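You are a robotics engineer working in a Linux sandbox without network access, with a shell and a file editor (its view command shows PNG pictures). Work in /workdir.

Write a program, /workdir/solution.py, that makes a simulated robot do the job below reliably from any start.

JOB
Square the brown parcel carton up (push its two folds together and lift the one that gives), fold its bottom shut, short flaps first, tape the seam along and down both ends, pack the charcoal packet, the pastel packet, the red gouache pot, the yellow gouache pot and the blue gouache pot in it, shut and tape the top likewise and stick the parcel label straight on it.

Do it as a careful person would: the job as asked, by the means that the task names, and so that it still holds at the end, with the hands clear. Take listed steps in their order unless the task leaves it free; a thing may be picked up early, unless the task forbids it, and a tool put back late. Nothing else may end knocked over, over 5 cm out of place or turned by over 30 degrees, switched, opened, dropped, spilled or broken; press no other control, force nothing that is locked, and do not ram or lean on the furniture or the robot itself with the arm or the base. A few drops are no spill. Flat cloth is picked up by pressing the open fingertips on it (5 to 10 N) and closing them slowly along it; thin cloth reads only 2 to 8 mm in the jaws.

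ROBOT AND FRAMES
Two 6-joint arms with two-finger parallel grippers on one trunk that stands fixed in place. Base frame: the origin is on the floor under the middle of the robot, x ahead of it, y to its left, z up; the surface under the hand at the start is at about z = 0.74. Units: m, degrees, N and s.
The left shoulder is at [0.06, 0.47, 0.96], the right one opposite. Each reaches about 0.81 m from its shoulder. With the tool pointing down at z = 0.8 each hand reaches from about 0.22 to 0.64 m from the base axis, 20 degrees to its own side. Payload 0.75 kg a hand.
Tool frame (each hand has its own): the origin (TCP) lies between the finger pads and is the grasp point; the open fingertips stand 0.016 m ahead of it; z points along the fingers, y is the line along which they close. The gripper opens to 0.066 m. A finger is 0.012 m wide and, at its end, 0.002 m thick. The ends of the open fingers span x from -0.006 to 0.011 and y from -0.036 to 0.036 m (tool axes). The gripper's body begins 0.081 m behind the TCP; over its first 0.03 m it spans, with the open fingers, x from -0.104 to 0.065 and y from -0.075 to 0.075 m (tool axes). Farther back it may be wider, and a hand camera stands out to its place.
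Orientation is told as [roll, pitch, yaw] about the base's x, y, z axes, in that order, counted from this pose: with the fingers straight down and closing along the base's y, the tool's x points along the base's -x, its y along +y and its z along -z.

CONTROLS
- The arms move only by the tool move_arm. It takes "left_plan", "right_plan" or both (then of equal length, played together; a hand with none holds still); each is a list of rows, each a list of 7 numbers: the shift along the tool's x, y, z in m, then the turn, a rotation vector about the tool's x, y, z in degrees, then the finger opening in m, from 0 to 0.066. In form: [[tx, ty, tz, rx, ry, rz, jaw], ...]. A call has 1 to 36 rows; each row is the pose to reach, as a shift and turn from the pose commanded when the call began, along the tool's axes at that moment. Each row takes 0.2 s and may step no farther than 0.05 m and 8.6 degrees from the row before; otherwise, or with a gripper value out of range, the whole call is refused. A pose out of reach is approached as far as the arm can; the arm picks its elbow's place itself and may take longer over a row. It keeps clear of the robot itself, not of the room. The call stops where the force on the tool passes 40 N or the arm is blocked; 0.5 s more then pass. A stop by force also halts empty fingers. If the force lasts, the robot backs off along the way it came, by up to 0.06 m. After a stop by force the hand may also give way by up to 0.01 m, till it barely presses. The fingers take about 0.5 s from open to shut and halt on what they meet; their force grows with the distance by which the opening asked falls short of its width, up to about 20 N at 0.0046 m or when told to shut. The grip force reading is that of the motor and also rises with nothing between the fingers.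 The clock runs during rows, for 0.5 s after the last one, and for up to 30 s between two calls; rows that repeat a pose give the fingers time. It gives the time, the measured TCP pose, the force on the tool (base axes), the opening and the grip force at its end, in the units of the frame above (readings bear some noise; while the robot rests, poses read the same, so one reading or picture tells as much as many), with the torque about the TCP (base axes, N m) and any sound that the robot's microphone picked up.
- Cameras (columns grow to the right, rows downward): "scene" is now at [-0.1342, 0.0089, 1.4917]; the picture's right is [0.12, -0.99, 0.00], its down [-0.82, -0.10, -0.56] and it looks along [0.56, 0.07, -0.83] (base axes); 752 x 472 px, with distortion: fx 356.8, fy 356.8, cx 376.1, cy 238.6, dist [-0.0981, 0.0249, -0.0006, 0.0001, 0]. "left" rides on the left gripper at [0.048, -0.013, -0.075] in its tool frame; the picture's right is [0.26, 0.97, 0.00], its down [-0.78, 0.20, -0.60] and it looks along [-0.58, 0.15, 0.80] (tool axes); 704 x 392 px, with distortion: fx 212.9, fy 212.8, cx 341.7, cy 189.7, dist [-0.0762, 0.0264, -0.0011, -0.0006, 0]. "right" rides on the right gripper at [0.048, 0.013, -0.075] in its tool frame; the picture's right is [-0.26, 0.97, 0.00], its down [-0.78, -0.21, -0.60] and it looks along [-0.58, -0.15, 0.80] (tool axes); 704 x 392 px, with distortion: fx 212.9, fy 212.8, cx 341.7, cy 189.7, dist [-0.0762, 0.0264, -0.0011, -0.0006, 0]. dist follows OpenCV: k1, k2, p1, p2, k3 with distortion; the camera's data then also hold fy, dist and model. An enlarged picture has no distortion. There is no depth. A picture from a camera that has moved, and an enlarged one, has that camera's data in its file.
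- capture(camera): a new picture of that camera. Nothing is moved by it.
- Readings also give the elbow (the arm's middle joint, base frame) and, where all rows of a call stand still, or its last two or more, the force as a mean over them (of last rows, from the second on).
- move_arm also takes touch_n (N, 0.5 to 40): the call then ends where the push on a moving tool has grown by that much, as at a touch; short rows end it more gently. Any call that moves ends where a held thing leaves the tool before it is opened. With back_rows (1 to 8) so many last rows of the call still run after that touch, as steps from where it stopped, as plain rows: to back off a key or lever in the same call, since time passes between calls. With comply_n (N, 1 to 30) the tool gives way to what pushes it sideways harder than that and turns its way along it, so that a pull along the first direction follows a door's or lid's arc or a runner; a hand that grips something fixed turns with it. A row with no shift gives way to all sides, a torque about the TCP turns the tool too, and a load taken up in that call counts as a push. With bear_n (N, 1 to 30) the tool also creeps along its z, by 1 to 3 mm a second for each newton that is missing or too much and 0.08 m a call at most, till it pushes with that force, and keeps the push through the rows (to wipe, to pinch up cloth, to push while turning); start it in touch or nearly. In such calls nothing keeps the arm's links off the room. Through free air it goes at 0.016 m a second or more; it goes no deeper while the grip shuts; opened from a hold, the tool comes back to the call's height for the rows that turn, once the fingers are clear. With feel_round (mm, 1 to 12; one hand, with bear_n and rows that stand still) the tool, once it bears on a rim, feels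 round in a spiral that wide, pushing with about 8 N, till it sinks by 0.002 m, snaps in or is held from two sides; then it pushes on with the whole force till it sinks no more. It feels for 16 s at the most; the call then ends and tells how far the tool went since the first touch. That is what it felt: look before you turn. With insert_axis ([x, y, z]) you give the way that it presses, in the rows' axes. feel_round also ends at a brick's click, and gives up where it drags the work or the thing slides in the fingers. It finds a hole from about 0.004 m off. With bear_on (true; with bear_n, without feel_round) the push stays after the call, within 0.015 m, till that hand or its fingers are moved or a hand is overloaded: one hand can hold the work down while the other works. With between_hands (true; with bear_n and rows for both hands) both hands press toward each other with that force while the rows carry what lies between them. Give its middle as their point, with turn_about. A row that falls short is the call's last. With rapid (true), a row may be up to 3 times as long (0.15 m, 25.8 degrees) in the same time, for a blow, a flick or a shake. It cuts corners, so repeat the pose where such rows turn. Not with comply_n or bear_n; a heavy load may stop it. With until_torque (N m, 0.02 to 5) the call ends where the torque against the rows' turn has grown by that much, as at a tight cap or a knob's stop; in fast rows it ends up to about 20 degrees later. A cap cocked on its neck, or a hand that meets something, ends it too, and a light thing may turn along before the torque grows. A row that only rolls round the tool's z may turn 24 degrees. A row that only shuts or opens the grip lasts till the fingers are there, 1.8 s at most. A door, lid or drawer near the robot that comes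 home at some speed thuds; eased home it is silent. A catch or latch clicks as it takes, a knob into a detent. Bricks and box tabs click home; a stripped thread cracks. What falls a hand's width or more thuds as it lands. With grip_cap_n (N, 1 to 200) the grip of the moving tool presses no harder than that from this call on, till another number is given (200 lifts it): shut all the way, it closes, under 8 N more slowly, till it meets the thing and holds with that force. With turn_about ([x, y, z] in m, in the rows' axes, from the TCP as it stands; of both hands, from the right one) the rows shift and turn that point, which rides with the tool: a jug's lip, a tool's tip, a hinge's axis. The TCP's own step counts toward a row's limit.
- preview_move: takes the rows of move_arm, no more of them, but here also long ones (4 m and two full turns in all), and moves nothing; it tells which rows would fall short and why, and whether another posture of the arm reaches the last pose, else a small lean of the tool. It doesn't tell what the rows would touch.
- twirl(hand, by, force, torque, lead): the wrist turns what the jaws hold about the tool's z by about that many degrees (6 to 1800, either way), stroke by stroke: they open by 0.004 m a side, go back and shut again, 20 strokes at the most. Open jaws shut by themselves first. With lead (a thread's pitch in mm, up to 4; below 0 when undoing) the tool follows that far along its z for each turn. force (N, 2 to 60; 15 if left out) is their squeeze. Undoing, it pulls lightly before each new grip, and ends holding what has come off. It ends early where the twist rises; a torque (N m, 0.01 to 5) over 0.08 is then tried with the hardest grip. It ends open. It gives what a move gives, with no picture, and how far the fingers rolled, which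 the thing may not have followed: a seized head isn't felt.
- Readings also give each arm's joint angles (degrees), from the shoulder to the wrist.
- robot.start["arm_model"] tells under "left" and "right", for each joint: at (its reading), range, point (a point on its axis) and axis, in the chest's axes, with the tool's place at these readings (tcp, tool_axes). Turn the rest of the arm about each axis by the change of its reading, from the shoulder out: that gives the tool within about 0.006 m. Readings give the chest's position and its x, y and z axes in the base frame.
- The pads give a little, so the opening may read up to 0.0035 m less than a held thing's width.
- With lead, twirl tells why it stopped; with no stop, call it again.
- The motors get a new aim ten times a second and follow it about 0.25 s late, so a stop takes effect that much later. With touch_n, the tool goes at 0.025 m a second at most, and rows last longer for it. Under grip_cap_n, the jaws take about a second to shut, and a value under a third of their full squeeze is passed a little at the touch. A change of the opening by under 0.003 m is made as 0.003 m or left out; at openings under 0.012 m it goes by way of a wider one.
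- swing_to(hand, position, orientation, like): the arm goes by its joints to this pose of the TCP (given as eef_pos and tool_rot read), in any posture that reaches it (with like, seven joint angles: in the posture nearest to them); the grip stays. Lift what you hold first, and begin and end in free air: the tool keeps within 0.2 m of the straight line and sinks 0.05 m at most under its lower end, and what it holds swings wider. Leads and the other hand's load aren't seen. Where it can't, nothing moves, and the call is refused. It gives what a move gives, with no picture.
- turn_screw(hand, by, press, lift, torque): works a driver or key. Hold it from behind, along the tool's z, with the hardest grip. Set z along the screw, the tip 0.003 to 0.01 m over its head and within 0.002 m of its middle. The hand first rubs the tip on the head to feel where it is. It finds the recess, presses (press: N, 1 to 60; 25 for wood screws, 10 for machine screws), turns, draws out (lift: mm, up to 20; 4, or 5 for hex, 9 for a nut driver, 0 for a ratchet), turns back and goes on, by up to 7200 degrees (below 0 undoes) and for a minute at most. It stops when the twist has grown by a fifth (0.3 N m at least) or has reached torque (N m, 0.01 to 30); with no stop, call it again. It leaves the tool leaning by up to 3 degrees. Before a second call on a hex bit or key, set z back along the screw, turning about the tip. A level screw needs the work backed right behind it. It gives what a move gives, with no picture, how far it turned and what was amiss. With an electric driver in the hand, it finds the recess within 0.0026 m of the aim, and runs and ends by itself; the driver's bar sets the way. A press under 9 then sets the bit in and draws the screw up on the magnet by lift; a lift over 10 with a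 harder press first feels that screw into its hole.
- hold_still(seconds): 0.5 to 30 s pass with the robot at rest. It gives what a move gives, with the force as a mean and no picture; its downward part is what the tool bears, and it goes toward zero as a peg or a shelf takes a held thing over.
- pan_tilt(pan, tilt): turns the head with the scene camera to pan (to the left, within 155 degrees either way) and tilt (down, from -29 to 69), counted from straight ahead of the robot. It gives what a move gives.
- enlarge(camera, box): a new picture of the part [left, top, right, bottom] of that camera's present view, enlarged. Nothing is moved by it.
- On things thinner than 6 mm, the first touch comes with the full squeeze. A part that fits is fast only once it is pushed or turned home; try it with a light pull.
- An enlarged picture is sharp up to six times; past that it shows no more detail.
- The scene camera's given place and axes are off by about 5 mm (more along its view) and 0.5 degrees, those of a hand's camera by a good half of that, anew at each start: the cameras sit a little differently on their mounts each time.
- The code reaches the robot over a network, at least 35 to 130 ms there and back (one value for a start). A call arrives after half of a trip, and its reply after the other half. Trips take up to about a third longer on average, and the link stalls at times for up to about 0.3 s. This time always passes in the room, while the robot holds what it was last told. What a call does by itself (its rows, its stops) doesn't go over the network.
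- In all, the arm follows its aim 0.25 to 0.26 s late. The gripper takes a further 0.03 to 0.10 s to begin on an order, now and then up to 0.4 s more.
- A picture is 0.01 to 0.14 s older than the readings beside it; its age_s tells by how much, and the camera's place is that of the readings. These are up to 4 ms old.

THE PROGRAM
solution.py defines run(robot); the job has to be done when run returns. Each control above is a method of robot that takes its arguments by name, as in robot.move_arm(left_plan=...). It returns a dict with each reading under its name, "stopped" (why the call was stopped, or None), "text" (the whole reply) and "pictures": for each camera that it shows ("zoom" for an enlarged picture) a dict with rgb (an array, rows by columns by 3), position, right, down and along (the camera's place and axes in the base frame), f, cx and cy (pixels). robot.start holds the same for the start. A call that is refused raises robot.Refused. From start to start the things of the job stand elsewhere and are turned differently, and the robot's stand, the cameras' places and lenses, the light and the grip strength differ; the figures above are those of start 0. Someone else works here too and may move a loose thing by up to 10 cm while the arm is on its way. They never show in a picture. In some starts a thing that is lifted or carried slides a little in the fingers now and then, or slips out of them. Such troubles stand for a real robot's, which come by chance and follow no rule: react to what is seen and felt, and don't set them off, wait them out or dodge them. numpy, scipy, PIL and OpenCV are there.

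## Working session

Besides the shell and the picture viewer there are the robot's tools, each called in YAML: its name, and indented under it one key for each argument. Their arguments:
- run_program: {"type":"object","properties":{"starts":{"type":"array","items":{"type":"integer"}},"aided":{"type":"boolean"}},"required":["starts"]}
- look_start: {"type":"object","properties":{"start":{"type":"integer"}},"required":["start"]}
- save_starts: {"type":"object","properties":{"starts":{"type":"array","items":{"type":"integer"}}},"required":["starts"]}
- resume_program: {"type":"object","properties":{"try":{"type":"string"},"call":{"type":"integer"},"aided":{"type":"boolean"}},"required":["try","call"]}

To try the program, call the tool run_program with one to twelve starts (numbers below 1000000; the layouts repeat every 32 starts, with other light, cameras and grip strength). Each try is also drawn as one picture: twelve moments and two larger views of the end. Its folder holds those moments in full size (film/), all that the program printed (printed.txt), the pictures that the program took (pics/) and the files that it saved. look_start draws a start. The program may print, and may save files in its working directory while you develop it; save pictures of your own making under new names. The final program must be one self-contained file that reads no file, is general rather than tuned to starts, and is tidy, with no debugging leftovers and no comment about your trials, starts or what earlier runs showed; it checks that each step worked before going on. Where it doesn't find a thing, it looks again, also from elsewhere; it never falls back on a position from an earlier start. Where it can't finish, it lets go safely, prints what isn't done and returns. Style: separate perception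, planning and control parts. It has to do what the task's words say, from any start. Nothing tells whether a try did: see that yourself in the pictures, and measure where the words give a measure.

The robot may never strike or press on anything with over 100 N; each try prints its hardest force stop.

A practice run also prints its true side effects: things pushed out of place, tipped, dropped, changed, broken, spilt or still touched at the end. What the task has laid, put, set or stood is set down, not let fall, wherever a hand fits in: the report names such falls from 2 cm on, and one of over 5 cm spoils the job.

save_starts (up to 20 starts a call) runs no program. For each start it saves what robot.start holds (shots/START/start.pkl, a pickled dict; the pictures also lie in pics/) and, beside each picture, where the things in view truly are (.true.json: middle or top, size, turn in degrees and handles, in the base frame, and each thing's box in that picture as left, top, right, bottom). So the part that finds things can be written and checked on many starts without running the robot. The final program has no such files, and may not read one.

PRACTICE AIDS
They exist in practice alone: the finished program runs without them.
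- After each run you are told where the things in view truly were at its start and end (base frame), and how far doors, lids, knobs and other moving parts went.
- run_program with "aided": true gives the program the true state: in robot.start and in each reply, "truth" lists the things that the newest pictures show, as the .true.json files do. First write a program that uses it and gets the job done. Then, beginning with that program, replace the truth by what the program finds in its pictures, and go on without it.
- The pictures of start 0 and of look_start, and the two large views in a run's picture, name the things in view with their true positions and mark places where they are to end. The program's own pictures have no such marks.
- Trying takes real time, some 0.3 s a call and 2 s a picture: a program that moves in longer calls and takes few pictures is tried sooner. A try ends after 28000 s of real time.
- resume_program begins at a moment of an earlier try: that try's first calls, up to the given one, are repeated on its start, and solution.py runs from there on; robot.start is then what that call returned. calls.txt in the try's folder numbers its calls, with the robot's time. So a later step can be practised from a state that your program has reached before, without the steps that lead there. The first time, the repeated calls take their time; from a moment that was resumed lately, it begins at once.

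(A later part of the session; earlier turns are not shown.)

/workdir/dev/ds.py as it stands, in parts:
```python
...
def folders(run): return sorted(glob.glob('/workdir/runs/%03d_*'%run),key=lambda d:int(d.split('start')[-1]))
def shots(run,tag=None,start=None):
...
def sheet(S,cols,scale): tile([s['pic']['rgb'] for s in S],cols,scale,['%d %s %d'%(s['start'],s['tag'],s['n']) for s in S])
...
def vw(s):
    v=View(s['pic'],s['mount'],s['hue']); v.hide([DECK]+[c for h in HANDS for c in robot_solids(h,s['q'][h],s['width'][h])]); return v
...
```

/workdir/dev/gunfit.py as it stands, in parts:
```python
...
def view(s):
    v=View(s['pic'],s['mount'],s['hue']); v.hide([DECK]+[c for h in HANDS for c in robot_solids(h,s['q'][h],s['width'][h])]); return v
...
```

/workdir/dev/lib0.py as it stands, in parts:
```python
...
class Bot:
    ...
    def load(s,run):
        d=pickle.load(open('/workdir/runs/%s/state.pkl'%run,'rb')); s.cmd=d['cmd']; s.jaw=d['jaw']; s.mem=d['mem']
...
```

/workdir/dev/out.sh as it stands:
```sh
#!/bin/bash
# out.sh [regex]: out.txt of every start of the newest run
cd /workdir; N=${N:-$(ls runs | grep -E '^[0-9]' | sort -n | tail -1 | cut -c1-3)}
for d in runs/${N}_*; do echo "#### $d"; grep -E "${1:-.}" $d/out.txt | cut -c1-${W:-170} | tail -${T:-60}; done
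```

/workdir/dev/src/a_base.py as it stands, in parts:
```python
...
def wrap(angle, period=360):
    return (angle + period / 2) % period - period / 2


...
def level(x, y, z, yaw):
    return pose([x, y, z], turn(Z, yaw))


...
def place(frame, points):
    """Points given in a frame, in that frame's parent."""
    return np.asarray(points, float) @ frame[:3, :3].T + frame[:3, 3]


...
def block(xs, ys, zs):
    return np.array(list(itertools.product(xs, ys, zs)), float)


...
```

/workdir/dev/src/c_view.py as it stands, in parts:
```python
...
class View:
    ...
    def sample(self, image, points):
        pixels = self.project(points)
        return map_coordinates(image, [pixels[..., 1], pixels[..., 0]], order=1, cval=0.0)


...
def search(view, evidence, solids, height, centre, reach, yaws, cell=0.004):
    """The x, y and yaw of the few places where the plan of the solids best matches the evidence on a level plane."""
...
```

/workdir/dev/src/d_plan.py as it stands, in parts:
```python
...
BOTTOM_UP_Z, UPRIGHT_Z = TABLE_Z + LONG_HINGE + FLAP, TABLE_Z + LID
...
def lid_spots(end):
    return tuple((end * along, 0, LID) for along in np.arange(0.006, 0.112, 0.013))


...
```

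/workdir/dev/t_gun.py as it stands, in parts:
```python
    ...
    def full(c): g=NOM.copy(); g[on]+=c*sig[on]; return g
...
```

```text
truly, parts that move: brown parcel carton back wall turns from 90 (shut) to 0 (open) degrees: 178 at the start, 45 to 178 on the way, 88.9 at the end; brown parcel carton back bottom flap turns from 90 (shut) to 0 (open) degrees: 0 at the start, 0 to 90.4 on the way, 90 at the end; brown parcel carton front bottom flap turns from 90 (shut) to 0 (open) degrees: 0 at the start, 0 to 90.4 on the way, 90 at the end; brown parcel carton left wall turns from 90 (shut) to 0 (open) degrees: 2 at the start, 2 to 135 on the way, 91.1 at the end; brown parcel carton left bottom flap turns from 90 (shut) to 0 (open) degrees: 0 at the start, -9.2 to 157.3 on the way, 89.7 at the end; brown parcel carton back top flap turns from 90 (shut) to 0 (open) degrees: 0 at the start, -55.1 to 90.3 on the way, 90 at the end; brown parcel carton front top flap turns from 90 (shut) to 0 (open) degrees: 0 at the start, -59.2 to 90.3 on the way, 90.2 at the end; brown parcel carton left top flap turns from 90 (shut) to 0 (open) degrees: 0 at the start, -8.4 to 141.5 on the way, 90 at the end

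start 74: the program ran to its end; ended at 1459 s after 693 calls; force stops 0; side effects: none; picture: runs/070_start74/film.png
truly, at the start (base frame, m): brown parcel carton middle [0.408, 0.137, 0.742], turned -88.0 degrees; charcoal packet middle [0.544, 0.383, 0.76], turned -87.0 degrees; brown parcel carton inside top [0.364, 0.135, 0.828], turned -88.0 degrees; pastel packet middle [0.459, 0.379, 0.759], turned -87.0 degrees; red gouache pot middle [0.297, 0.325, 0.774], turned -87.0 degrees; yellow gouache pot middle [0.292, 0.415, 0.774], turned -87.0 degrees; blue gouache pot middle [0.369, 0.374, 0.774], turned -87.0 degrees; parcel label middle [0.424, -0.427, 0.815], turned -71.0 degrees; brown parcel carton back bottom flap middle [0.321, -0.036, 0.752], turned to 0.0 degrees (shut 90.0, open 0.0); brown parcel carton front bottom flap middle [0.315, 0.134, 0.742], turned to 0.0 degrees (shut 90.0, open 0.0); brown parcel carton back wall middle [0.414, -0.033, 0.752], turned to 178.0 degrees (shut 90.0, open 0.0); brown parcel carton left bottom flap middle [0.317, 0.169, 0.749], turned to 0.0 degrees (shut 90.0, open 0.0); brown parcel carton left wall middle [0.407, 0.172, 0.749], turned to 2.0 degrees (shut 90.0, open 0.0); parcel goods board middle [0.419, 0.376, 0.744], turned -87.0 degrees; brown parcel carton back top flap middle [0.508, -0.029, 0.752], turned to 0.0 degrees (shut 90.0, open 0.0); brown parcel carton front top flap middle [0.502, 0.14, 0.742], turned to 0.0 degrees (shut 90.0, open 0.0)
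truly, at the end (base frame, m): brown parcel carton middle [0.431, -0.008, 0.792], turned -105.0 degrees; charcoal packet middle [0.363, 0.07, 0.759], turned -16.0 degrees; brown parcel carton inside top [0.347, 0.015, 0.748], turned -105.0 degrees; pastel packet middle [0.337, -0.036, 0.758], turned -11.0 degrees; red gouache pot middle [0.404, 0.003, 0.769], turned -102.0 degrees; yellow gouache pot middle [0.301, 0.03, 0.77], turned -102.0 degrees; blue gouache pot middle [0.35, 0.016, 0.769], turned -100.0 degrees; parcel label middle [0.384, -0.003, 0.845], turned -15.0 degrees; parcel goods board middle [0.419, 0.376, 0.744], turned -87.0 degrees; brown parcel carton left top flap middle [0.367, 0.093, 0.839], turned to 90.0 degrees (shut 90.0, open 0.0); brown parcel carton left wall middle [0.379, 0.134, 0.792], turned to 91.1 degrees (shut 90.0, open 0.0); brown parcel carton right top flap middle [0.328, -0.06, 0.839], turned to 90.0 degrees (shut 90.0, open 0.0); red tape gun middle [0.401, -0.254, 0.769], turned 0.0 degrees; brown parcel carton right wall middle [0.316, -0.101, 0.792], turned to 91.1 degrees (shut 90.0, open 0.0); label feeder middle [0.448, -0.418, 0.777], turned -71.0 degrees; brown parcel carton front top flap middle [0.389, 0.003, 0.843], turned to 90.2 degrees (shut 90.0, open 0.0)
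truly, parts that move: brown parcel carton back bottom flap turns from 90 (shut) to 0 (open) degrees: 0 at the start, 0 to 90.4 on the way, 90 at the end; brown parcel carton front bottom flap turns from 90 (shut) to 0 (open) degrees: 0 at the start, 0 to 90.4 on the way, 90 at the end; brown parcel carton back wall turns from 90 (shut) to 0 (open) degrees: 178 at the start, 45 to 178 on the way, 88.9 at the end; brown parcel carton left bottom flap turns from 90 (shut) to 0 (open) degrees: 0 at the start, -8.8 to 156.9 on the way, 89.7 at the end; brown parcel carton left wall turns from 90 (shut) to 0 (open) degrees: 2 at the start, 2 to 135 on the way, 91.1 at the end; brown parcel carton back top flap turns from 90 (shut) to 0 (open) degrees: 0 at the start, -54.1 to 90.3 on the way, 90 at the end; brown parcel carton front top flap turns from 90 (shut) to 0 (open) degrees: 0 at the start, -58.4 to 90.3 on the way, 90.2 at the end; brown parcel carton left top flap turns from 90 (shut) to 0 (open) degrees: 0 at the start, -8.1 to 141.6 on the way, 90 at the end

start 47: the program ran to its end; ended at 1688 s after 805 calls; force stops 0; side effects: none; picture: runs/070_start47/film.png
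truly, at the start (base frame, m): charcoal packet middle [0.558, 0.364, 0.76], turned -109.0 degrees; brown parcel carton inside top [0.362, 0.103, 0.828], turned -101.0 degrees; pastel packet middle [0.477, 0.391, 0.759], turned -109.0 degrees; red gouache pot middle [0.307, 0.401, 0.774], turned -109.0 degrees; yellow gouache pot middle [0.336, 0.486, 0.774], turned -109.0 degrees; blue gouache pot middle [0.392, 0.42, 0.774], turned -109.0 degrees; parcel label middle [0.418, -0.487, 0.815], turned -74.0 degrees; brown parcel carton back wall middle [0.375, -0.073, 0.752], turned to 178.0 degrees (shut 90.0, open 0.0); brown parcel carton back bottom flap middle [0.283, -0.056, 0.752], turned to 0.0 degrees (shut 90.0, open 0.0); brown parcel carton front bottom flap middle [0.314, 0.112, 0.742], turned to 0.0 degrees (shut 90.0, open 0.0); brown parcel carton back top flap middle [0.467, -0.09, 0.752], turned to 0.0 degrees (shut 90.0, open 0.0); brown parcel carton left wall middle [0.413, 0.129, 0.749], turned to 2.0 degrees (shut 90.0, open 0.0); brown parcel carton left bottom flap middle [0.324, 0.145, 0.749], turned to 0.0 degrees (shut 90.0, open 0.0); brown parcel carton front top flap middle [0.498, 0.077, 0.742], turned to 0.0 degrees (shut 90.0, open 0.0); brown parcel carton left top flap middle [0.501, 0.112, 0.749], turned to 0.0 degrees (shut 90.0, open 0.0); red tape gun middle [0.407, -0.284, 0.769], turned -5.0 degrees
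truly, at the end (base frame, m): brown parcel carton middle [0.433, -0.004, 0.792], turned -104.0 degrees; charcoal packet middle [0.363, 0.071, 0.759], turned 168.0 degrees; brown parcel carton inside top [0.349, 0.017, 0.748], turned -104.0 degrees; pastel packet middle [0.338, -0.03, 0.758], turned 166.0 degrees; red gouache pot middle [0.404, 0.006, 0.769], turned -123.0 degrees; yellow gouache pot middle [0.299, 0.03, 0.77], turned -122.0 degrees; blue gouache pot middle [0.353, 0.017, 0.769], turned -121.0 degrees; parcel label middle [0.388, -0.002, 0.845], turned -14.0 degrees; parcel goods board middle [0.439, 0.404, 0.744], turned -109.0 degrees; brown parcel carton left top flap middle [0.368, 0.095, 0.839], turned to 89.9 degrees (shut 90.0, open 0.0); brown parcel carton right top flap middle [0.33, -0.058, 0.839], turned to 89.9 degrees (shut 90.0, open 0.0); brown parcel carton left wall middle [0.379, 0.136, 0.792], turned to 90.9 degrees (shut 90.0, open 0.0); red tape gun middle [0.402, -0.283, 0.769], turned -3.0 degrees; brown parcel carton right wall middle [0.319, -0.1, 0.792], turned to 90.9 degrees (shut 90.0, open 0.0); label feeder middle [0.443, -0.479, 0.777], turned -74.0 degrees; brown parcel carton front top flap middle [0.391, 0.006, 0.843], turned to 90.2 degrees (shut 90.0, open 0.0)
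truly, parts that move: brown parcel carton back wall turns from 90 (shut) to 0 (open) degrees: 178 at the start, 45 to 178 on the way, 89.1 at the end; brown parcel carton back bottom flap turns from 90 (shut) to 0 (open) degrees: 0 at the start, 0 to 90.4 on the way, 90 at the end; brown parcel carton front bottom flap turns from 90 (shut) to 0 (open) degrees: 0 at the start, 0 to 90.4 on the way, 90 at the end; brown parcel carton back top flap turns from 90 (shut) to 0 (open) degrees: 0 at the start, -55.7 to 90.3 on the way, 90.1 at the end; brown parcel carton left wall turns from 90 (shut) to 0 (open) degrees: 2 at the start, 2 to 135 on the way, 90.9 at the end; brown parcel carton left bottom flap turns from 90 (shut) to 0 (open) degrees: 0 at the start, -8.6 to 156 on the way, 89.7 at the end; brown parcel carton front top flap turns from 90 (shut) to 0 (open) degrees: 0 at the start, -59 to 90.3 on the way, 90.2 at the end; brown parcel carton left top flap turns from 90 (shut) to 0 (open) degrees: 0 at the start, -7.4 to 141.5 on the way, 89.9 at the end

start 64: the program ran to its end; ended at 1361 s after 645 calls; force stops 0; side effects: none; picture: runs/070_start64/film.png
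truly, at the start (base frame, m): brown parcel carton middle [0.34, 0.088, 0.742], turned -90.0 degrees; charcoal packet middle [0.259, 0.335, 0.76], turned 120.0 degrees; brown parcel carton inside top [0.295, 0.088, 0.828], turned -90.0 degrees; pastel packet middle [0.333, 0.378, 0.759], turned 120.0 degrees; red gouache pot middle [0.453, 0.499, 0.774], turned 120.0 degrees; yellow gouache pot middle [0.498, 0.422, 0.774], turned 120.0 degrees; blue gouache pot middle [0.41, 0.423, 0.774], turned 120.0 degrees; parcel label middle [0.384, -0.462, 0.815], turned -90.0 degrees; brown parcel carton front bottom flap middle [0.246, 0.088, 0.742], turned to 0.0 degrees (shut 90.0, open 0.0); brown parcel carton left bottom flap middle [0.25, 0.123, 0.749], turned to 0.0 degrees (shut 90.0, open 0.0); brown parcel carton left wall middle [0.34, 0.123, 0.749], turned to 2.0 degrees (shut 90.0, open 0.0); brown parcel carton back bottom flap middle [0.246, -0.082, 0.752], turned to 0.0 degrees (shut 90.0, open 0.0); brown parcel carton back wall middle [0.34, -0.082, 0.752], turned to 178.0 degrees (shut 90.0, open 0.0); brown parcel carton left top flap middle [0.43, 0.123, 0.749], turned to 0.0 degrees (shut 90.0, open 0.0); brown parcel carton front top flap middle [0.434, 0.088, 0.742], turned to 0.0 degrees (shut 90.0, open 0.0); brown parcel carton back top flap middle [0.434, -0.082, 0.752], turned to 0.0 degrees (shut 90.0, open 0.0)
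truly, at the end (base frame, m): brown parcel carton middle [0.431, -0.006, 0.792], turned -104.0 degrees; charcoal packet middle [0.36, 0.071, 0.759], turned -14.0 degrees; brown parcel carton inside top [0.347, 0.016, 0.748], turned -104.0 degrees; pastel packet middle [0.337, -0.029, 0.758], turned 165.0 degrees; red gouache pot middle [0.399, 0.007, 0.769], turned 105.0 degrees; yellow gouache pot middle [0.298, 0.032, 0.77], turned 105.0 degrees; blue gouache pot middle [0.35, 0.02, 0.769], turned 105.0 degrees; parcel label middle [0.39, 0.003, 0.845], turned -15.0 degrees; parcel goods board middle [0.367, 0.398, 0.744], turned 120.0 degrees; brown parcel carton left top flap middle [0.366, 0.094, 0.839], turned to 90.2 degrees (shut 90.0, open 0.0); red tape gun middle [0.356, -0.304, 0.769], turned 2.0 degrees; brown parcel carton left wall middle [0.377, 0.135, 0.792], turned to 91.1 degrees (shut 90.0, open 0.0); brown parcel carton right top flap middle [0.329, -0.059, 0.835], turned to 95.2 degrees (shut 90.0, open 0.0); brown parcel carton right wall middle [0.317, -0.101, 0.792], turned to 91.1 degrees (shut 90.0, open 0.0); label feeder middle [0.41, -0.462, 0.777], turned -90.0 degrees; brown parcel carton front top flap middle [0.389, 0.005, 0.843], turned to 90.3 degrees (shut 90.0, open 0.0)
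truly, parts that move: brown parcel carton front bottom flap turns from 90 (shut) to 0 (open) degrees: 0 at the start, 0 to 90.4 on the way, 90 at the end; brown parcel carton left bottom flap turns from 90 (shut) to 0 (open) degrees: 0 at the start, -9.1 to 156.7 on the way, 89.7 at the end; brown parcel carton left wall turns from 90 (shut) to 0 (open) degrees: 2 at the start, 2 to 135 on the way, 91.1 at the end; brown parcel carton back bottom flap turns from 90 (shut) to 0 (open) degrees: 0 at the start, 0 to 90.4 on the way, 90 at the end; brown parcel carton back wall turns from 90 (shut) to 0 (open) degrees: 178 at the start, 45 to 178 on the way, 88.9 at the end; brown parcel carton left top flap turns from 90 (shut) to 0 (open) degrees: 0 at the start, -8.5 to 141.4 on the way, 90.2 at the end; brown parcel carton front top flap turns from 90 (shut) to 0 (open) degrees: 0 at the start, -59.5 to 90.4 on the way, 90.3 at the end; brown parcel carton back top flap turns from 90 (shut) to 0 (open) degrees: 0 at the start, -56 to 90.3 on the way, 90.1 at the end

start 67: the program ran to its end; ended at 1375 s after 653 calls; force stops 0; side effects: none; picture: runs/070_start67/film.png
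truly, at the start (base frame, m): brown parcel carton middle [0.348, 0.133, 0.742], turned -85.0 degrees; charcoal packet middle [0.249, 0.374, 0.76], turned 102.0 degrees; brown parcel carton inside top [0.304, 0.129, 0.828], turned -85.0 degrees; pastel packet middle [0.332, 0.392, 0.759], turned 102.0 degrees; red gouache pot middle [0.484, 0.471, 0.774], turned 102.0 degrees; yellow gouache pot middle [0.503, 0.383, 0.774], turned 102.0 degrees; blue gouache pot middle [0.42, 0.411, 0.774], turned 102.0 degrees; parcel label middle [0.423, -0.481, 0.815], turned -74.0 degrees; brown parcel carton back wall middle [0.363, -0.037, 0.752], turned to 178.0 degrees (shut 90.0, open 0.0); brown parcel carton back bottom flap middle [0.269, -0.045, 0.752], turned to 0.0 degrees (shut 90.0, open 0.0); brown parcel carton back top flap middle [0.456, -0.028, 0.752], turned to 0.0 degrees (shut 90.0, open 0.0); brown parcel carton left wall middle [0.345, 0.168, 0.749], turned to 2.0 degrees (shut 90.0, open 0.0); brown parcel carton front bottom flap middle [0.254, 0.124, 0.742], turned to 0.0 degrees (shut 90.0, open 0.0); brown parcel carton front top flap middle [0.441, 0.141, 0.742], turned to 0.0 degrees (shut 90.0, open 0.0); brown parcel carton left bottom flap middle [0.255, 0.16, 0.749], turned to 0.0 degrees (shut 90.0, open 0.0); brown parcel carton left top flap middle [0.434, 0.176, 0.749], turned to 0.0 degrees (shut 90.0, open 0.0)
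truly, at the end (base frame, m): brown parcel carton middle [0.435, -0.005, 0.792], turned -104.0 degrees; charcoal packet middle [0.368, 0.07, 0.759], turned 166.0 degrees; brown parcel carton inside top [0.351, 0.015, 0.748], turned -104.0 degrees; pastel packet middle [0.341, -0.033, 0.758], turned 169.0 degrees; red gouache pot middle [0.407, 0.005, 0.769], turned 89.0 degrees; yellow gouache pot middle [0.302, 0.03, 0.77], turned 87.0 degrees; blue gouache pot middle [0.354, 0.016, 0.769], turned 88.0 degrees; parcel label middle [0.386, -0.003, 0.845], turned -13.0 degrees; parcel goods board middle [0.371, 0.4, 0.744], turned 102.0 degrees; red tape gun middle [0.351, -0.303, 0.769], turned 6.0 degrees; brown parcel carton left top flap middle [0.369, 0.094, 0.839], turned to 89.9 degrees (shut 90.0, open 0.0); brown parcel carton right top flap middle [0.333, -0.06, 0.839], turned to 89.9 degrees (shut 90.0, open 0.0); brown parcel carton left wall middle [0.38, 0.135, 0.792], turned to 91.1 degrees (shut 90.0, open 0.0); brown parcel carton right wall middle [0.322, -0.101, 0.792], turned to 91.1 degrees (shut 90.0, open 0.0); label feeder middle [0.448, -0.474, 0.777], turned -74.0 degrees; brown parcel carton front top flap middle [0.393, 0.005, 0.843], turned to 90.2 degrees (shut 90.0, open 0.0)
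truly, parts that move: brown parcel carton back wall turns from 90 (shut) to 0 (open) degrees: 178 at the start, 45 to 178 on the way, 88.9 at the end; brown parcel carton back bottom flap turns from 90 (shut) to 0 (open) degrees: 0 at the start, 0 to 90.4 on the way, 90 at the end; brown parcel carton back top flap turns from 90 (shut) to 0 (open) degrees: 0 at the start, -54.8 to 90.3 on the way, 90 at the end; brown parcel carton left wall turns from 90 (shut) to 0 (open) degrees: 2 at the start, 2 to 135 on the way, 91.1 at the end; brown parcel carton front bottom flap turns from 90 (shut) to 0 (open) degrees: 0 at the start, 0 to 90.4 on the way, 90 at the end; brown parcel carton front top flap turns from 90 (shut) to 0 (open) degrees: 0 at the start, -57.8 to 90.3 on the way, 90.2 at the end; brown parcel carton left bottom flap turns from 90 (shut) to 0 (open) degrees: 0 at the start, -8.5 to 157 on the way, 89.7 at the end; brown parcel carton left top flap turns from 90 (shut) to 0 (open) degrees: 0 at the start, -8.5 to 141.6 on the way, 89.9 at the end

start 70: the program ran to its end; ended at 1323 s after 631 calls; force stops 0; side effects: none; picture: runs/070_start70/film.png
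truly, at the start (base frame, m): brown parcel carton middle [0.37, 0.084, 0.742], turned -67.0 degrees; charcoal packet middle [0.494, 0.353, 0.76], turned -87.0 degrees; brown parcel carton inside top [0.329, 0.067, 0.828], turned -67.0 degrees; pastel packet middle [0.409, 0.348, 0.759], turned -87.0 degrees; red gouache pot middle [0.246, 0.295, 0.774], turned -87.0 degrees; yellow gouache pot middle [0.242, 0.385, 0.774], turned -87.0 degrees; blue gouache pot middle [0.319, 0.344, 0.774], turned -87.0 degrees; parcel label middle [0.413, -0.478, 0.815], turned -77.0 degrees; brown parcel carton front bottom flap middle [0.284, 0.047, 0.742], turned to 0.0 degrees (shut 90.0, open 0.0); brown parcel carton left wall middle [0.356, 0.117, 0.749], turned to 2.0 degrees (shut 90.0, open 0.0); brown parcel carton left bottom flap middle [0.273, 0.081, 0.749], turned to 0.0 degrees (shut 90.0, open 0.0); brown parcel carton back wall middle [0.437, -0.072, 0.752], turned to 178.0 degrees (shut 90.0, open 0.0); brown parcel carton back bottom flap middle [0.351, -0.109, 0.752], turned to 0.0 degrees (shut 90.0, open 0.0); brown parcel carton front top flap middle [0.456, 0.121, 0.742], turned to 0.0 degrees (shut 90.0, open 0.0); brown parcel carton left top flap middle [0.439, 0.152, 0.749], turned to 0.0 degrees (shut 90.0, open 0.0); brown parcel carton back top flap middle [0.523, -0.035, 0.752], turned to 0.0 degrees (shut 90.0, open 0.0)
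truly, at the end (base frame, m): brown parcel carton middle [0.438, -0.009, 0.792], turned -105.0 degrees; charcoal packet middle [0.369, 0.067, 0.759], turned -13.0 degrees; brown parcel carton inside top [0.354, 0.013, 0.748], turned -105.0 degrees; pastel packet middle [0.345, -0.036, 0.758], turned -14.0 degrees; red gouache pot middle [0.411, 0.002, 0.769], turned 29.0 degrees; yellow gouache pot middle [0.305, 0.026, 0.77], turned -102.0 degrees; blue gouache pot middle [0.355, 0.013, 0.769], turned -102.0 degrees; parcel label middle [0.395, -0.004, 0.845], turned -15.0 degrees; parcel goods board middle [0.369, 0.347, 0.744], turned -87.0 degrees; brown parcel carton left top flap middle [0.373, 0.091, 0.839], turned to 89.9 degrees (shut 90.0, open 0.0); red tape gun middle [0.359, -0.286, 0.769], turned -2.0 degrees; brown parcel carton left wall middle [0.385, 0.133, 0.792], turned to 91.1 degrees (shut 90.0, open 0.0); brown parcel carton right top flap middle [0.335, -0.062, 0.839], turned to 89.9 degrees (shut 90.0, open 0.0); brown parcel carton right wall middle [0.323, -0.103, 0.792], turned to 91.1 degrees (shut 90.0, open 0.0); label feeder middle [0.438, -0.472, 0.777], turned -77.0 degrees; brown parcel carton front top flap middle [0.396, 0.002, 0.843], turned to 90.2 degrees (shut 90.0, open 0.0)
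truly, parts that move: brown parcel carton front bottom flap turns from 90 (shut) to 0 (open) degrees: 0 at the start, 0 to 90.4 on the way, 90 at the end; brown parcel carton left wall turns from 90 (shut) to 0 (open) degrees: 2 at the start, 2 to 135 on the way, 91.1 at the end; brown parcel carton left bottom flap turns from 90 (shut) to 0 (open) degrees: 0 at the start, -8.7 to 156.5 on the way, 89.7 at the end; brown parcel carton back wall turns from 90 (shut) to 0 (open) degrees: 178 at the start, 45 to 178 on the way, 88.9 at the end; brown parcel carton back bottom flap turns from 90 (shut) to 0 (open) degrees: 0 at the start, 0 to 90.4 on the way, 90 at the end; brown parcel carton front top flap turns from 90 (shut) to 0 (open) degrees: 0 at the start, -57.2 to 90.3 on the way, 90.2 at the end; brown parcel carton left top flap turns from 90 (shut) to 0 (open) degrees: 0 at the start, -8.7 to 141.5 on the way, 89.9 at the end; brown parcel carton back top flap turns from 90 (shut) to 0 (open) degrees: 0 at the start, -55.3 to 90.3 on the way, 90 at the end

start 73: the program ran to its end; ended at 1440 s after 690 calls; force stops 0; side effects: none; picture: runs/070_start73/film.png
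truly, at the start (base frame, m): brown parcel carton middle [0.339, 0.106, 0.742], turned -90.0 degrees; charcoal packet middle [0.316, 0.402, 0.76], turned 75.0 degrees; brown parcel carton inside top [0.294, 0.106, 0.828], turned -90.0 degrees; pastel packet middle [0.398, 0.38, 0.759], turned 75.0 degrees; red gouache pot middle [0.569, 0.38, 0.774], turned 75.0 degrees; yellow gouache pot middle [0.545, 0.293, 0.774], turned 75.0 degrees; blue gouache pot middle [0.485, 0.356, 0.774], turned 75.0 degrees; parcel label middle [0.482, -0.475, 0.815], turned -80.0 degrees; brown parcel carton back wall middle [0.339, -0.064, 0.752], turned to 178.0 degrees (shut 90.0, open 0.0); brown parcel carton back top flap middle [0.433, -0.064, 0.752], turned to 0.0 degrees (shut 90.0, open 0.0); brown parcel carton left wall middle [0.339, 0.141, 0.749], turned to 2.0 degrees (shut 90.0, open 0.0); brown parcel carton back bottom flap middle [0.245, -0.064, 0.752], turned to 0.0 degrees (shut 90.0, open 0.0); brown parcel carton front top flap middle [0.433, 0.106, 0.742], turned to 0.0 degrees (shut 90.0, open 0.0); brown parcel carton left top flap middle [0.429, 0.141, 0.749], turned to 0.0 degrees (shut 90.0, open 0.0); brown parcel carton front bottom flap middle [0.245, 0.105, 0.742], turned to 0.0 degrees (shut 90.0, open 0.0); brown parcel carton left bottom flap middle [0.249, 0.141, 0.749], turned to 0.0 degrees (shut 90.0, open 0.0)
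truly, at the end (base frame, m): brown parcel carton middle [0.434, -0.008, 0.792], turned -105.0 degrees; charcoal packet middle [0.366, 0.066, 0.759], turned -14.0 degrees; brown parcel carton inside top [0.35, 0.014, 0.748], turned -105.0 degrees; pastel packet middle [0.336, -0.035, 0.758], turned -15.0 degrees; red gouache pot middle [0.398, 0.001, 0.769], turned 39.0 degrees; yellow gouache pot middle [0.296, 0.028, 0.769], turned 58.0 degrees; blue gouache pot middle [0.347, 0.013, 0.769], turned 40.0 degrees; parcel label middle [0.396, 0.002, 0.845], turned -15.0 degrees; parcel goods board middle [0.437, 0.369, 0.744], turned 75.0 degrees; brown parcel carton left top flap middle [0.37, 0.092, 0.839], turned to 90.0 degrees (shut 90.0, open 0.0); brown parcel carton left wall middle [0.381, 0.134, 0.792], turned to 91.2 degrees (shut 90.0, open 0.0); brown parcel carton right top flap middle [0.332, -0.061, 0.839], turned to 90.0 degrees (shut 90.0, open 0.0); red tape gun middle [0.406, -0.286, 0.769], turned 3.0 degrees; brown parcel carton right wall middle [0.32, -0.102, 0.792], turned to 91.2 degrees (shut 90.0, open 0.0); brown parcel carton front top flap middle [0.393, 0.003, 0.843], turned to 90.2 degrees (shut 90.0, open 0.0); brown parcel carton back top flap middle [0.309, 0.028, 0.843], turned to 90.0 degrees (shut 90.0, open 0.0)
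truly, parts that move: brown parcel carton back wall turns from 90 (shut) to 0 (open) degrees: 178 at the start, 45 to 178 on the way, 88.8 at the end; brown parcel carton back top flap turns from 90 (shut) to 0 (open) degrees: 0 at the start, -56.5 to 90.3 on the way, 90 at the end; brown parcel carton left wall turns from 90 (shut) to 0 (open) degrees: 2 at the start, 2 to 135 on the way, 91.2 at the end; brown parcel carton back bottom flap turns from 90 (shut) to 0 (open) degrees: 0 at the start, 0 to 90.4 on the way, 90 at the end; brown parcel carton front top flap turns from 90 (shut) to 0 (open) degrees: 0 at the start, -58.3 to 90.3 on the way, 90.2 at the end; brown parcel carton left top flap turns from 90 (shut) to 0 (open) degrees: 0 at the start, -8.4 to 141.6 on the way, 90 at the end; brown parcel carton front bottom flap turns from 90 (shut) to 0 (open) degrees: 0 at the start, 0 to 90.5 on the way, 90 at the end; brown parcel carton left bottom flap turns from 90 (shut) to 0 (open) degrees: 0 at the start, -8.9 to 152.2 on the way, 89.7 at the end

start 76: the program ran to its end; ended at 1413 s after 662 calls; force stops 0; side effects: none; picture: runs/070_start76/film.png
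truly, at the start (base frame, m): brown parcel carton middle [0.392, 0.111, 0.742], turned -108.0 degrees; charcoal packet middle [0.323, 0.472, 0.76], turned 62.0 degrees; brown parcel carton inside top [0.349, 0.124, 0.828], turned -108.0 degrees; pastel packet middle [0.398, 0.432, 0.759], turned 62.0 degrees; red gouache pot middle [0.565, 0.393, 0.774], turned 62.0 degrees; yellow gouache pot middle [0.522, 0.314, 0.774], turned 62.0 degrees; blue gouache pot middle [0.477, 0.389, 0.774], turned 62.0 degrees; parcel label middle [0.467, -0.471, 0.815], turned -90.0 degrees; brown parcel carton back wall middle [0.34, -0.051, 0.752], turned to 178.0 degrees (shut 90.0, open 0.0); brown parcel carton back top flap middle [0.43, -0.08, 0.752], turned to 0.0 degrees (shut 90.0, open 0.0); brown parcel carton back bottom flap middle [0.251, -0.023, 0.752], turned to 0.0 degrees (shut 90.0, open 0.0); brown parcel carton left wall middle [0.402, 0.144, 0.749], turned to 2.0 degrees (shut 90.0, open 0.0); brown parcel carton front top flap middle [0.481, 0.082, 0.742], turned to 0.0 degrees (shut 90.0, open 0.0); brown parcel carton front bottom flap middle [0.302, 0.139, 0.742], turned to 0.0 degrees (shut 90.0, open 0.0); parcel goods board middle [0.433, 0.413, 0.744], turned 62.0 degrees; brown parcel carton left top flap middle [0.488, 0.117, 0.749], turned to 0.0 degrees (shut 90.0, open 0.0)
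truly, at the end (base frame, m): brown parcel carton middle [0.435, -0.005, 0.792], turned -105.0 degrees; charcoal packet middle [0.366, 0.069, 0.759], turned -15.0 degrees; brown parcel carton inside top [0.352, 0.017, 0.748], turned -105.0 degrees; pastel packet middle [0.338, -0.032, 0.758], turned -16.0 degrees; red gouache pot middle [0.402, 0.003, 0.769], turned 46.0 degrees; yellow gouache pot middle [0.3, 0.032, 0.769], turned 55.0 degrees; blue gouache pot middle [0.349, 0.016, 0.769], turned 48.0 degrees; parcel label middle [0.391, -0.004, 0.845], turned -15.0 degrees; parcel goods board middle [0.433, 0.413, 0.744], turned 62.0 degrees; brown parcel carton left top flap middle [0.371, 0.095, 0.839], turned to 90.0 degrees (shut 90.0, open 0.0); brown parcel carton left wall middle [0.383, 0.137, 0.792], turned to 91.2 degrees (shut 90.0, open 0.0); red tape gun middle [0.377, -0.292, 0.769], turned 9.0 degrees; brown parcel carton right top flap middle [0.333, -0.058, 0.839], turned to 90.0 degrees (shut 90.0, open 0.0); brown parcel carton right wall middle [0.321, -0.099, 0.792], turned to 91.2 degrees (shut 90.0, open 0.0)
truly, parts that move: brown parcel carton back wall turns from 90 (shut) to 0 (open) degrees: 178 at the start, 45 to 178 on the way, 88.8 at the end; brown parcel carton back top flap turns from 90 (shut) to 0 (open) degrees: 0 at the start, -55.2 to 90.3 on the way, 90 at the end; brown parcel carton back bottom flap turns from 90 (shut) to 0 (open) degrees: 0 at the start, 0 to 90.4 on the way, 90 at the end; brown parcel carton left wall turns from 90 (shut) to 0 (open) degrees: 2 at the start, 2 to 135 on the way, 91.2 at the end; brown parcel carton front top flap turns from 90 (shut) to 0 (open) degrees: 0 at the start, -59.1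 to 90.3 on the way, 90.2 at the end; brown parcel carton front bottom flap turns from 90 (shut) to 0 (open) degrees: 0 at the start, 0 to 90.4 on the way, 90 at the end; brown parcel carton left top flap turns from 90 (shut) to 0 (open) degrees: 0 at the start, -7.8 to 141.6 on the way, 90 at the end; brown parcel carton left bottom flap turns from 90 (shut) to 0 (open) degrees: 0 at the start, -8.5 to 153.8 on the way, 89.7 at the end
```

```bash
cd /workdir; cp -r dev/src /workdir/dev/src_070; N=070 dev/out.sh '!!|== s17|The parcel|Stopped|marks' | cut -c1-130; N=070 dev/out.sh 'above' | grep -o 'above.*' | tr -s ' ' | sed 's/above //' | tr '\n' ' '
```

```text
#### runs/070_start39
== s17 @651 t=1385.6
#### runs/070_start40
== s17 @635 t=1354.1
#### runs/070_start46
== s17 @633 t=1352.8
#### runs/070_start47
  !! TROUBLE 259 the tape has not taken all along
  !! TROUBLE 327 the tape has not taken all along
  !! TROUBLE 383 the tape has not taken all along
== s17 @805 t=1686.7
#### runs/070_start64
== s17 @645 t=1359.2
#### runs/070_start67
== s17 @653 t=1373.3
#### runs/070_start70
== s17 @631 t=1321.9
#### runs/070_start73
  !! HANG 470 [61.391 -0.013]
== s17 @690 t=1438.3
#### runs/070_start74
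== s17 @693 t=1457.5
#### runs/070_start76
== s17 @662 t=1411.5
[0 2] [0 0] [0 0] [0 0] [0 0] [1 0] [0 0] [1 0] [-1 0] [0 0] [-1 -1] [0 0] [0 0] [0 0] [0 0] [0 1] [1 0] [-1 -1] [ 0 -1] [0 0] [0 0] [0 0] [0 0] [1 0] [0 0] [0 0] [0 0] [0 0] [0 0] [0 0] [1 1] [0 0] [0 0] [0 0] [-1 0] [1 1] [0 1] [0 0] [0 0] [0 0] [0 1] [0 0] [1 0] [-1 0] [-1 -1] [0 1] [1 1] [0 0] [-1 0] [0 0] 
```

```bash
cd /workdir && awk '/== s4/,/== s5/' runs/070_start47/out.txt | grep 'rips\|tape [0-3]\|TROUBLE\|SNAG' | cut -c1-130 | grep -v 'tape [123] #*$'; N=070 dev/out.sh 'tape 0' | grep -o '^[0-9. ]*' | tr -s ' ' | tr '\n' '|'; echo; N=070 dev/out.sh 'tape 3' | grep -o '^[0-9. ]*' | tr -s ' ' '\n' | sort -n | head -12 | tr '\n' ' '; echo;  N=070 dev/out.sh 'tape [12]' | grep -o '^[0-9. ]*' | tr -s ' ' '\n' | sort -n | head -22 | tr '\n' ' '
```

```text
185 101 12 127 > 128 5 2 119 e 13 11 b 339 -86 -35 depth 37 rips 6 shift [0 0 0]
201 8 4 96 > 10 -2 10 96 e 1 12 b 339 -86 -35 depth 8 rips 5 shift [0 0 0]
215 -122 2 85 > -121 2 11 87 e 0 14 b 337 -85 -34 depth 10 rips 3 shift [0 0 0]
235 -107 -32 41 > -147 -33 -56 53 e -10 -5 b 339 -86 -34 depth 29 rips 1 shift [0 0 0]
0.19 0.18 0.17 0.15 0.12 0.09 0.08 0.06 0.05    tape 1 #######..
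0.55 0.53 0.56    tape 0 ###
  !! TROUBLE 259 the tape has not taken all along
303 8 2 96 > 14 4 11 96 e 0 12 b 359 -66 -38 depth 10 rips 5 shift [ 8 11  0]
0.20 0.20 0.17 0.13 0.11 0.09 0.07 0.05 0.03    tape 1 #######..
0.63 0.63 0.64    tape 0 ###
  !! TROUBLE 327 the tape has not taken all along
358 8 2 96 > 15 -17 12 96 e -1 13 b 352 -54 -36 depth 10 rips 2 shift [  8 -11   0]
0.20 0.19 0.17 0.14 0.10 0.09 0.07 0.06 0.04    tape 1 #######..
0.62 0.61 0.62    tape 0 ###
  !! TROUBLE 383 the tape has not taken all along
414 8 2 96 > 14 -5 12 96 e -1 12 b 346 -57 -36 depth 10 rips 5 shift [8 0 0]
0.55 0.54 0.55    tape 0 ###
0.64 0.66 0.65 |0.63 0.62 0.64 |0.75 0.74 0.73 |0.77 0.76 0.74 |0.53 0.55 0.56 |9.00 0.59 0.58 |0.55 0.53 0.56 |0.63 0.63 0.64 |0.62 0.61 0.62 |0.55 0.54 0.55 |0.66 0.66 0.65 |0.31 0.35 0.32 |0.57 0.60 0.62 |0.61 0.61 0.62 |0.59 0.61 0.62 |0.68 0.65 0.66 |0.63 0.61 0.65 |0.66 0.67 0.67 |0.64 0.63 0.65 |0.64 0.64 0.65 |9.00 9.00 9.00 |0.68 0.68 0.68 |0.64 0.64 0.62 |
0.20 0.23 0.25 0.28 0.29 0.30 0.30 0.32 0.32 0.33 0.34 0.35 
0.03 0.04 0.05 0.05 0.05 0.05 0.05 0.06 0.06 0.06 0.06 0.06 0.06 0.06 0.06 0.06 0.06 0.06 0.06 0.06 0.06 0.06 
```

```bash
cd /workdir/dev && python3 - <<'E'
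from ds import *
S=[s for s in shots(70,None,47) if s['tag'] in('tape','inspect_tape')]; print([(s['tag'],s['n']) for s in S])
T=[s for s in shots(69,None,74) if s['tag'] in('tape','inspect_tape')]; print([(s['tag'],s['n']) for s in T])
sheet([S[0],S[3],S[-3],T[2]],2,.9)
E
N=070 ./out.sh 'tape [12]|####' | awk '/^####/{print} /tape/{m=9; for(i=1;i<=9;i++) if($i<m)m=$i; printf "%s ",m}' | tr '\n' ' '
```

```text
[('tape', 238), ('inspect_tape', 253), ('tape', 306), ('inspect_tape', 321), ('tape', 361), ('inspect_tape', 377), ('tape', 417), ('inspect_tape', 432), ('tape', 709), ('inspect_tape', 724)]
[('tape', 238), ('tape', 265), ('inspect_tape', 280), ('tape', 563), ('tape', 606), ('tape', 628), ('inspect_tape', 644), ('tape', 691), ('tape', 712), ('tape', 734), ('inspect_tape', 750), ('tape', 833), ('inspect_tape', 848), ('tape', 946), ('inspect_tape', 961), ('tape', 1015), ('inspect_tape', 1030)]
#### runs/070_start39 0.06 0.23 0.06 0.23 0.11 0.23 0.23 0.28 0.31 0.31 #### runs/070_start40 0.09 0.49 0.24 0.54 0.19 0.49 0.45 0.53 #### runs/070_start46 0.21 0.22 0.26 0.31 0.26 0.24 0.34 0.31 #### runs/070_start47 0.06 0.21 0.05 0.21 0.06 0.18 0.03 0.22 0.07 0.21 0.04 0.22 0.06 0.22 0.06 0.24 0.11 0.34 0.36 0.37 #### runs/070_start64 0.06 0.31 0.06 0.33 0.10 0.30 0.12 0.37 0.35 0.36 #### runs/070_start67 0.06 0.30 0.06 0.29 0.12 0.28 0.16 0.34 0.36 0.37 #### runs/070_start70 0.06 0.32 0.16 0.32 0.25 0.36 0.40 0.39 #### runs/070_start73 0.08 0.22 0.13 0.24 0.23 0.26 0.25 0.28 0.31 0.30 #### runs/070_start74 0.12 0.32 0.13 0.32 0.26 0.38 0.33 0.37 0.33 0.36 0.41 0.41 #### runs/070_start76 0.05 0.26 0.05 0.26 0.05 0.26 0.10 0.25 0.08 0.23 0.20 0.27 
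```

View /workdir/dev/a.png

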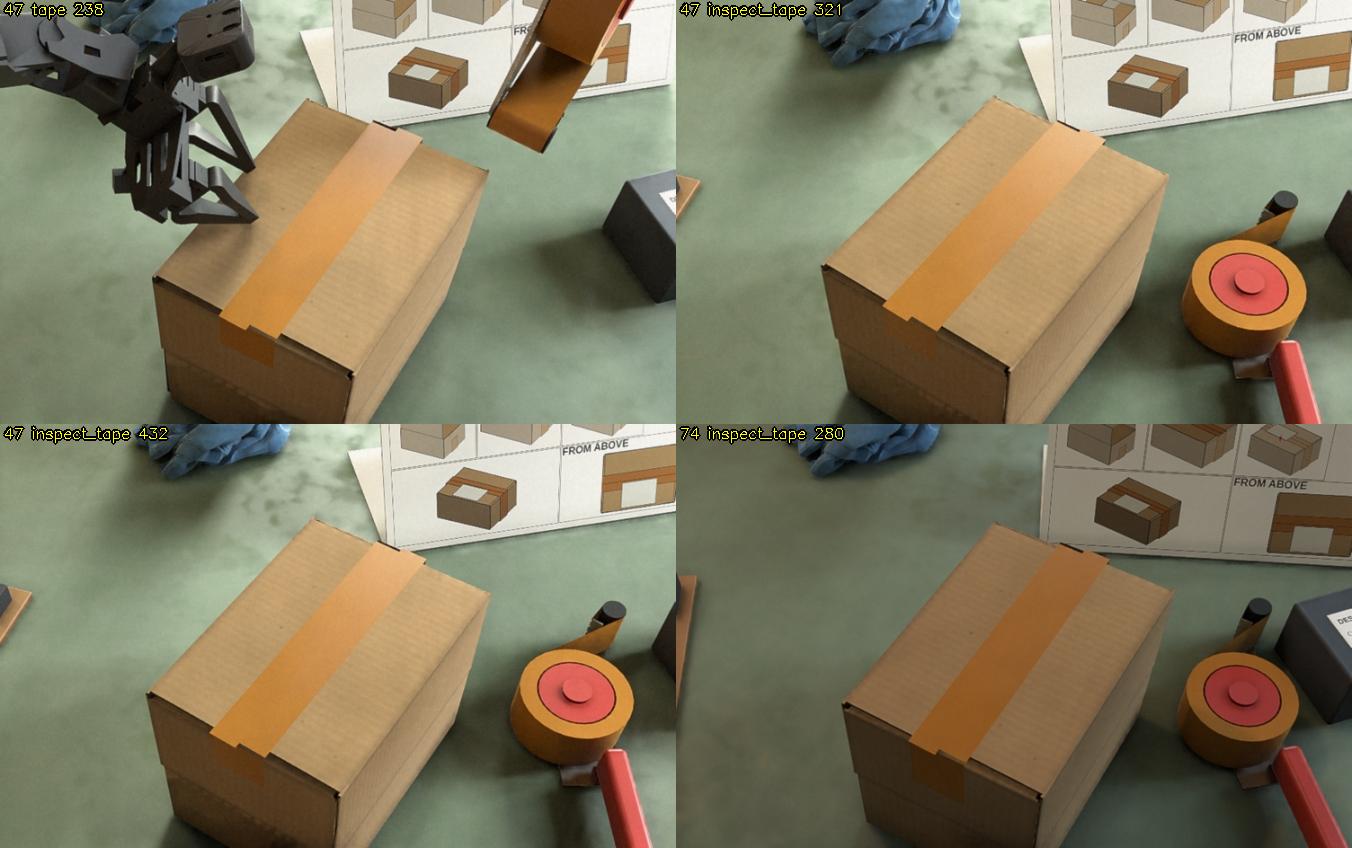

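```bash
cd /workdir/dev && sed -n 1,12p t_wall.py | cut -c1-220; grep -n "def trueframe" -A8 overlay.py | cut -c1-200
```

```text
from ds import *
import re,sys
for d in folders(int(sys.argv[1])):
    out=open(d+'/out.txt').read(); rows=pickle.load(open(d+'/log.pkl','rb')); idx={r[0]:i for i,r in enumerate(rows)}
    s=d.split('start')[1]
    o=[l for f in [d+'/out.txt']+sorted(glob.glob('/workdir/runs/*_start%s/out.txt'%s))[::-1] for l in open(f) if l.startswith('cal')]
    off=np.array([float(x) for x in re.findall(r'\[([^\]]*)\]',o[0])[3].split()])
    for m in re.finditer(r'^(\d+) \d+ -?\d+ 1[23]\d > .* b (-?\d+) (-?\d+) (-?\d+) depth (\d+) rips (\d+)',out,re.M):
        n=int(m.group(1)); z=.876 if not re.search(r'== s13',out[:m.start()]) else .793
        C=level(int(m.group(2))/1e3,int(m.group(3))/1e3,z,int(m.group(4))); txt=''
        for k in range(n-9,n+1):
            rp=rows[idx[k]][3]; T={t['name']:t for t in rp.get('truth',[])}
72:def trueframe(like):
73-    T=DEV.now; t=T.get('carton inside')
74-    if not t: return like
75-    return level(*t['top'][:2],like[2,3],yaw_of(like)+wrap(t['yaw']-yaw_of(like),180))
76-def gunrep(J,w):
77-    if DEV.dry: return
78-    C=trueframe(J.carton.frame); T=truegun(J.arms.measured(RIGHT)@invert(J.grip)); L=invert(C)@T if T is not None else np.eye(4); r=DEV.log[-1][3]
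79-    return ' '.join(map(str,(DEV.n,*mm(w[:2]),int(w[2]),'>',*mm(place(L,ROLLER)-LID*Z),round(np.degrees(np.arctan2(-L[2,0],L[0,0]))),'e',*mm(J.roller_lag()@C[:3,:3])[::2],'b',*mm(C[:2,3]),round(yaw
80-def cal(J): c=J.eyes.calibration; print('cal',len(c.sightings),len(c.touches)//3,mm(c.mount[:3,3]),turn_vector(c.mount[:3,:3]).round(1),c.offset[LEFT].round(1),c.offset[RIGHT].round(1))
```

```bash
cd /workdir/dev && cat > t_p6.py <<'E'
from ds import *
import re
def diffs(view,carton,spot):
    def colour(across):
        points=place(carton,np.add(spot,across*Y)+block((-.002,0,.002),(-.008,0,.008),(0,)))
        seen=view.sample(view.seen.astype(np.float32),points).min()>.5
        return np.median([view.sample(h,points) for h in(view.red,view.yellow,view.light)],axis=1) if seen else np.full(3,np.nan)
    on,a,b=map(colour,(0,-.044,.044)); return np.array([on-a,on-b])
T=[];Bq=[]
for run in(69,70):
  for d in folders(run):
    st=int(d.split('start')[-1]); out=open(d+'/out.txt').read(); A=shots(run,None,st)
    top=re.search(r'== s13 @(\d+)',out); top=int(top.group(1)) if top else 9999
    longs=[int(x) for x in re.findall(r'\[(\d+)\] long',out)]; first=[longs[0]]+[x for x in longs if x>top][:1]
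    for s in A:
        t=s['now'].get('carton inside')
        bare=s['tag']=='carton' and any(f<=s['n']<=f+22 for f in first)
        if not t or not(bare or s['tag'] in('tape','inspect_tape')): continue
        v=vw(s); c=level(*t['top'][:2],UPRIGHT_Z if s['n']>top else BOTTOM_UP_Z,-38+wrap(t['yaw']+38,180))
        for i,sp in enumerate(lid_spots(1)+lid_spots(-1)):
            r=(run,st,s['n'],i,diffs(v,c,sp))
            if np.isnan(r[4]).all(): continue
            (Bq if bare or (run,st,i)==(69,74,8) and top<s['n']<760 else T).append(r)
pickle.dump((T,Bq),open('/tmp/tp.pkl','wb'))
E
python3 t_p6.py; cat > t_p7.py <<'E'
from ds import *
T,B=pickle.load(open('/tmp/tp.pkl','rb')); t=np.array([r[4] for r in T]); b=np.array([r[4] for r in B]); print(len(t),len(b))
def mid(d):
    m=np.nanmean(d,axis=1,keepdims=True); return np.concatenate([d,m],axis=1)
for nm,f in(('hue',lambda d:np.nanmin(np.linalg.norm(d[...,:2],axis=2),1)),('l.5',lambda d:np.nanmin(np.linalg.norm(d*[1,1,.5],axis=2),1)),('l.5 mid',lambda d:np.nanmin(np.linalg.norm(mid(d)*[1,1,.5],axis=2),1)),
  ('red',lambda d:np.nanmin(d[...,0],1)),('red+l+',lambda d:np.nanmin(d[...,0]+.3*np.maximum(d[...,2],0),1)),('r+.3y+.6l',lambda d:np.nanmin(np.maximum(d@[1,.3,.6],d@[1,.3,0]),1))):
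    print(nm,'taped',np.percentile(f(t),[0,.3,1,3,10]),'bare',np.percentile(f(b),[50,75,90,97,100]))
h=np.nanmin(np.linalg.norm(t[...,:2],axis=2),1)
for i in np.argsort(h)[:8]: print(T[i][:4],t[i].ravel())
for r in B:
    if r[:2]==(69,74) and r[3]==8 and r[2]>500: print('gap',r[2],r[4].ravel())
E
python3 t_p7.py
```

```text
1892 1067
hue taped [0.007 0.016 0.05  0.071 0.117] bare [0.02  0.036 0.059 0.091 0.248]
l.5 taped [0.009 0.021 0.067 0.093 0.129] bare [0.049 0.095 0.183 0.419 0.837]
l.5 mid taped [0.009 0.017 0.062 0.09  0.126] bare [0.039 0.092 0.176 0.419 0.837]
red taped [-0.236 -0.042  0.004  0.034  0.095] bare [-0.009  0.003  0.019  0.037  0.096]
red+l+ taped [-0.125 -0.004  0.059  0.078  0.112] bare [-0.001  0.01   0.03   0.075  0.427]
r+.3y+.6l taped [-0.239  0.012  0.065  0.094  0.141] bare [-0.     0.017  0.049  0.135  0.876]
(69, 74, 848, 1) [ 0.004  0.006 -0.014  0.071  0.256 -0.387]
(69, 74, 848, 9) [ 0.004  0.007 -0.006  0.135  0.304 -0.556]
(69, 74, 848, 10) [-0.003  0.013  0.019  0.16   0.322 -0.603]
(69, 74, 848, 0) [ 0.012  0.008 -0.03   0.102  0.281 -0.459]
(69, 36, 241, 2) [ 0.008  0.012 -0.064 -0.046 -0.039  0.199]
(69, 74, 848, 3) [ 0.007 -0.013  0.016  0.064  0.227 -0.353]
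(69, 74, 848, 13) [ 0.003  0.017  0.016 -0.236 -0.718  0.37 ]
(69, 36, 241, 1) [ 0.009  0.015 -0.092 -0.036 -0.028  0.127]
gap 563 [ 0.004 -0.     0.053 -0.007 -0.017  0.015]
gap 606 [-0.002 -0.001  0.022 -0.014 -0.026  0.025]
gap 628 [ 0.02   0.017 -0.025 -0.012 -0.015  0.001]
gap 644 [ 0.008  0.01  -0.02  -0.011 -0.019  0.   ]
gap 691 [ 0.017  0.02  -0.011 -0.007 -0.023  0.013]
gap 712 [ 0.013  0.027 -0.014 -0.019 -0.019  0.017]
gap 734 [ 0.008  0.014  0.001 -0.019 -0.028  0.017]
gap 750 [ 0.014  0.01  -0.004  0.002 -0.008 -0.001]
```

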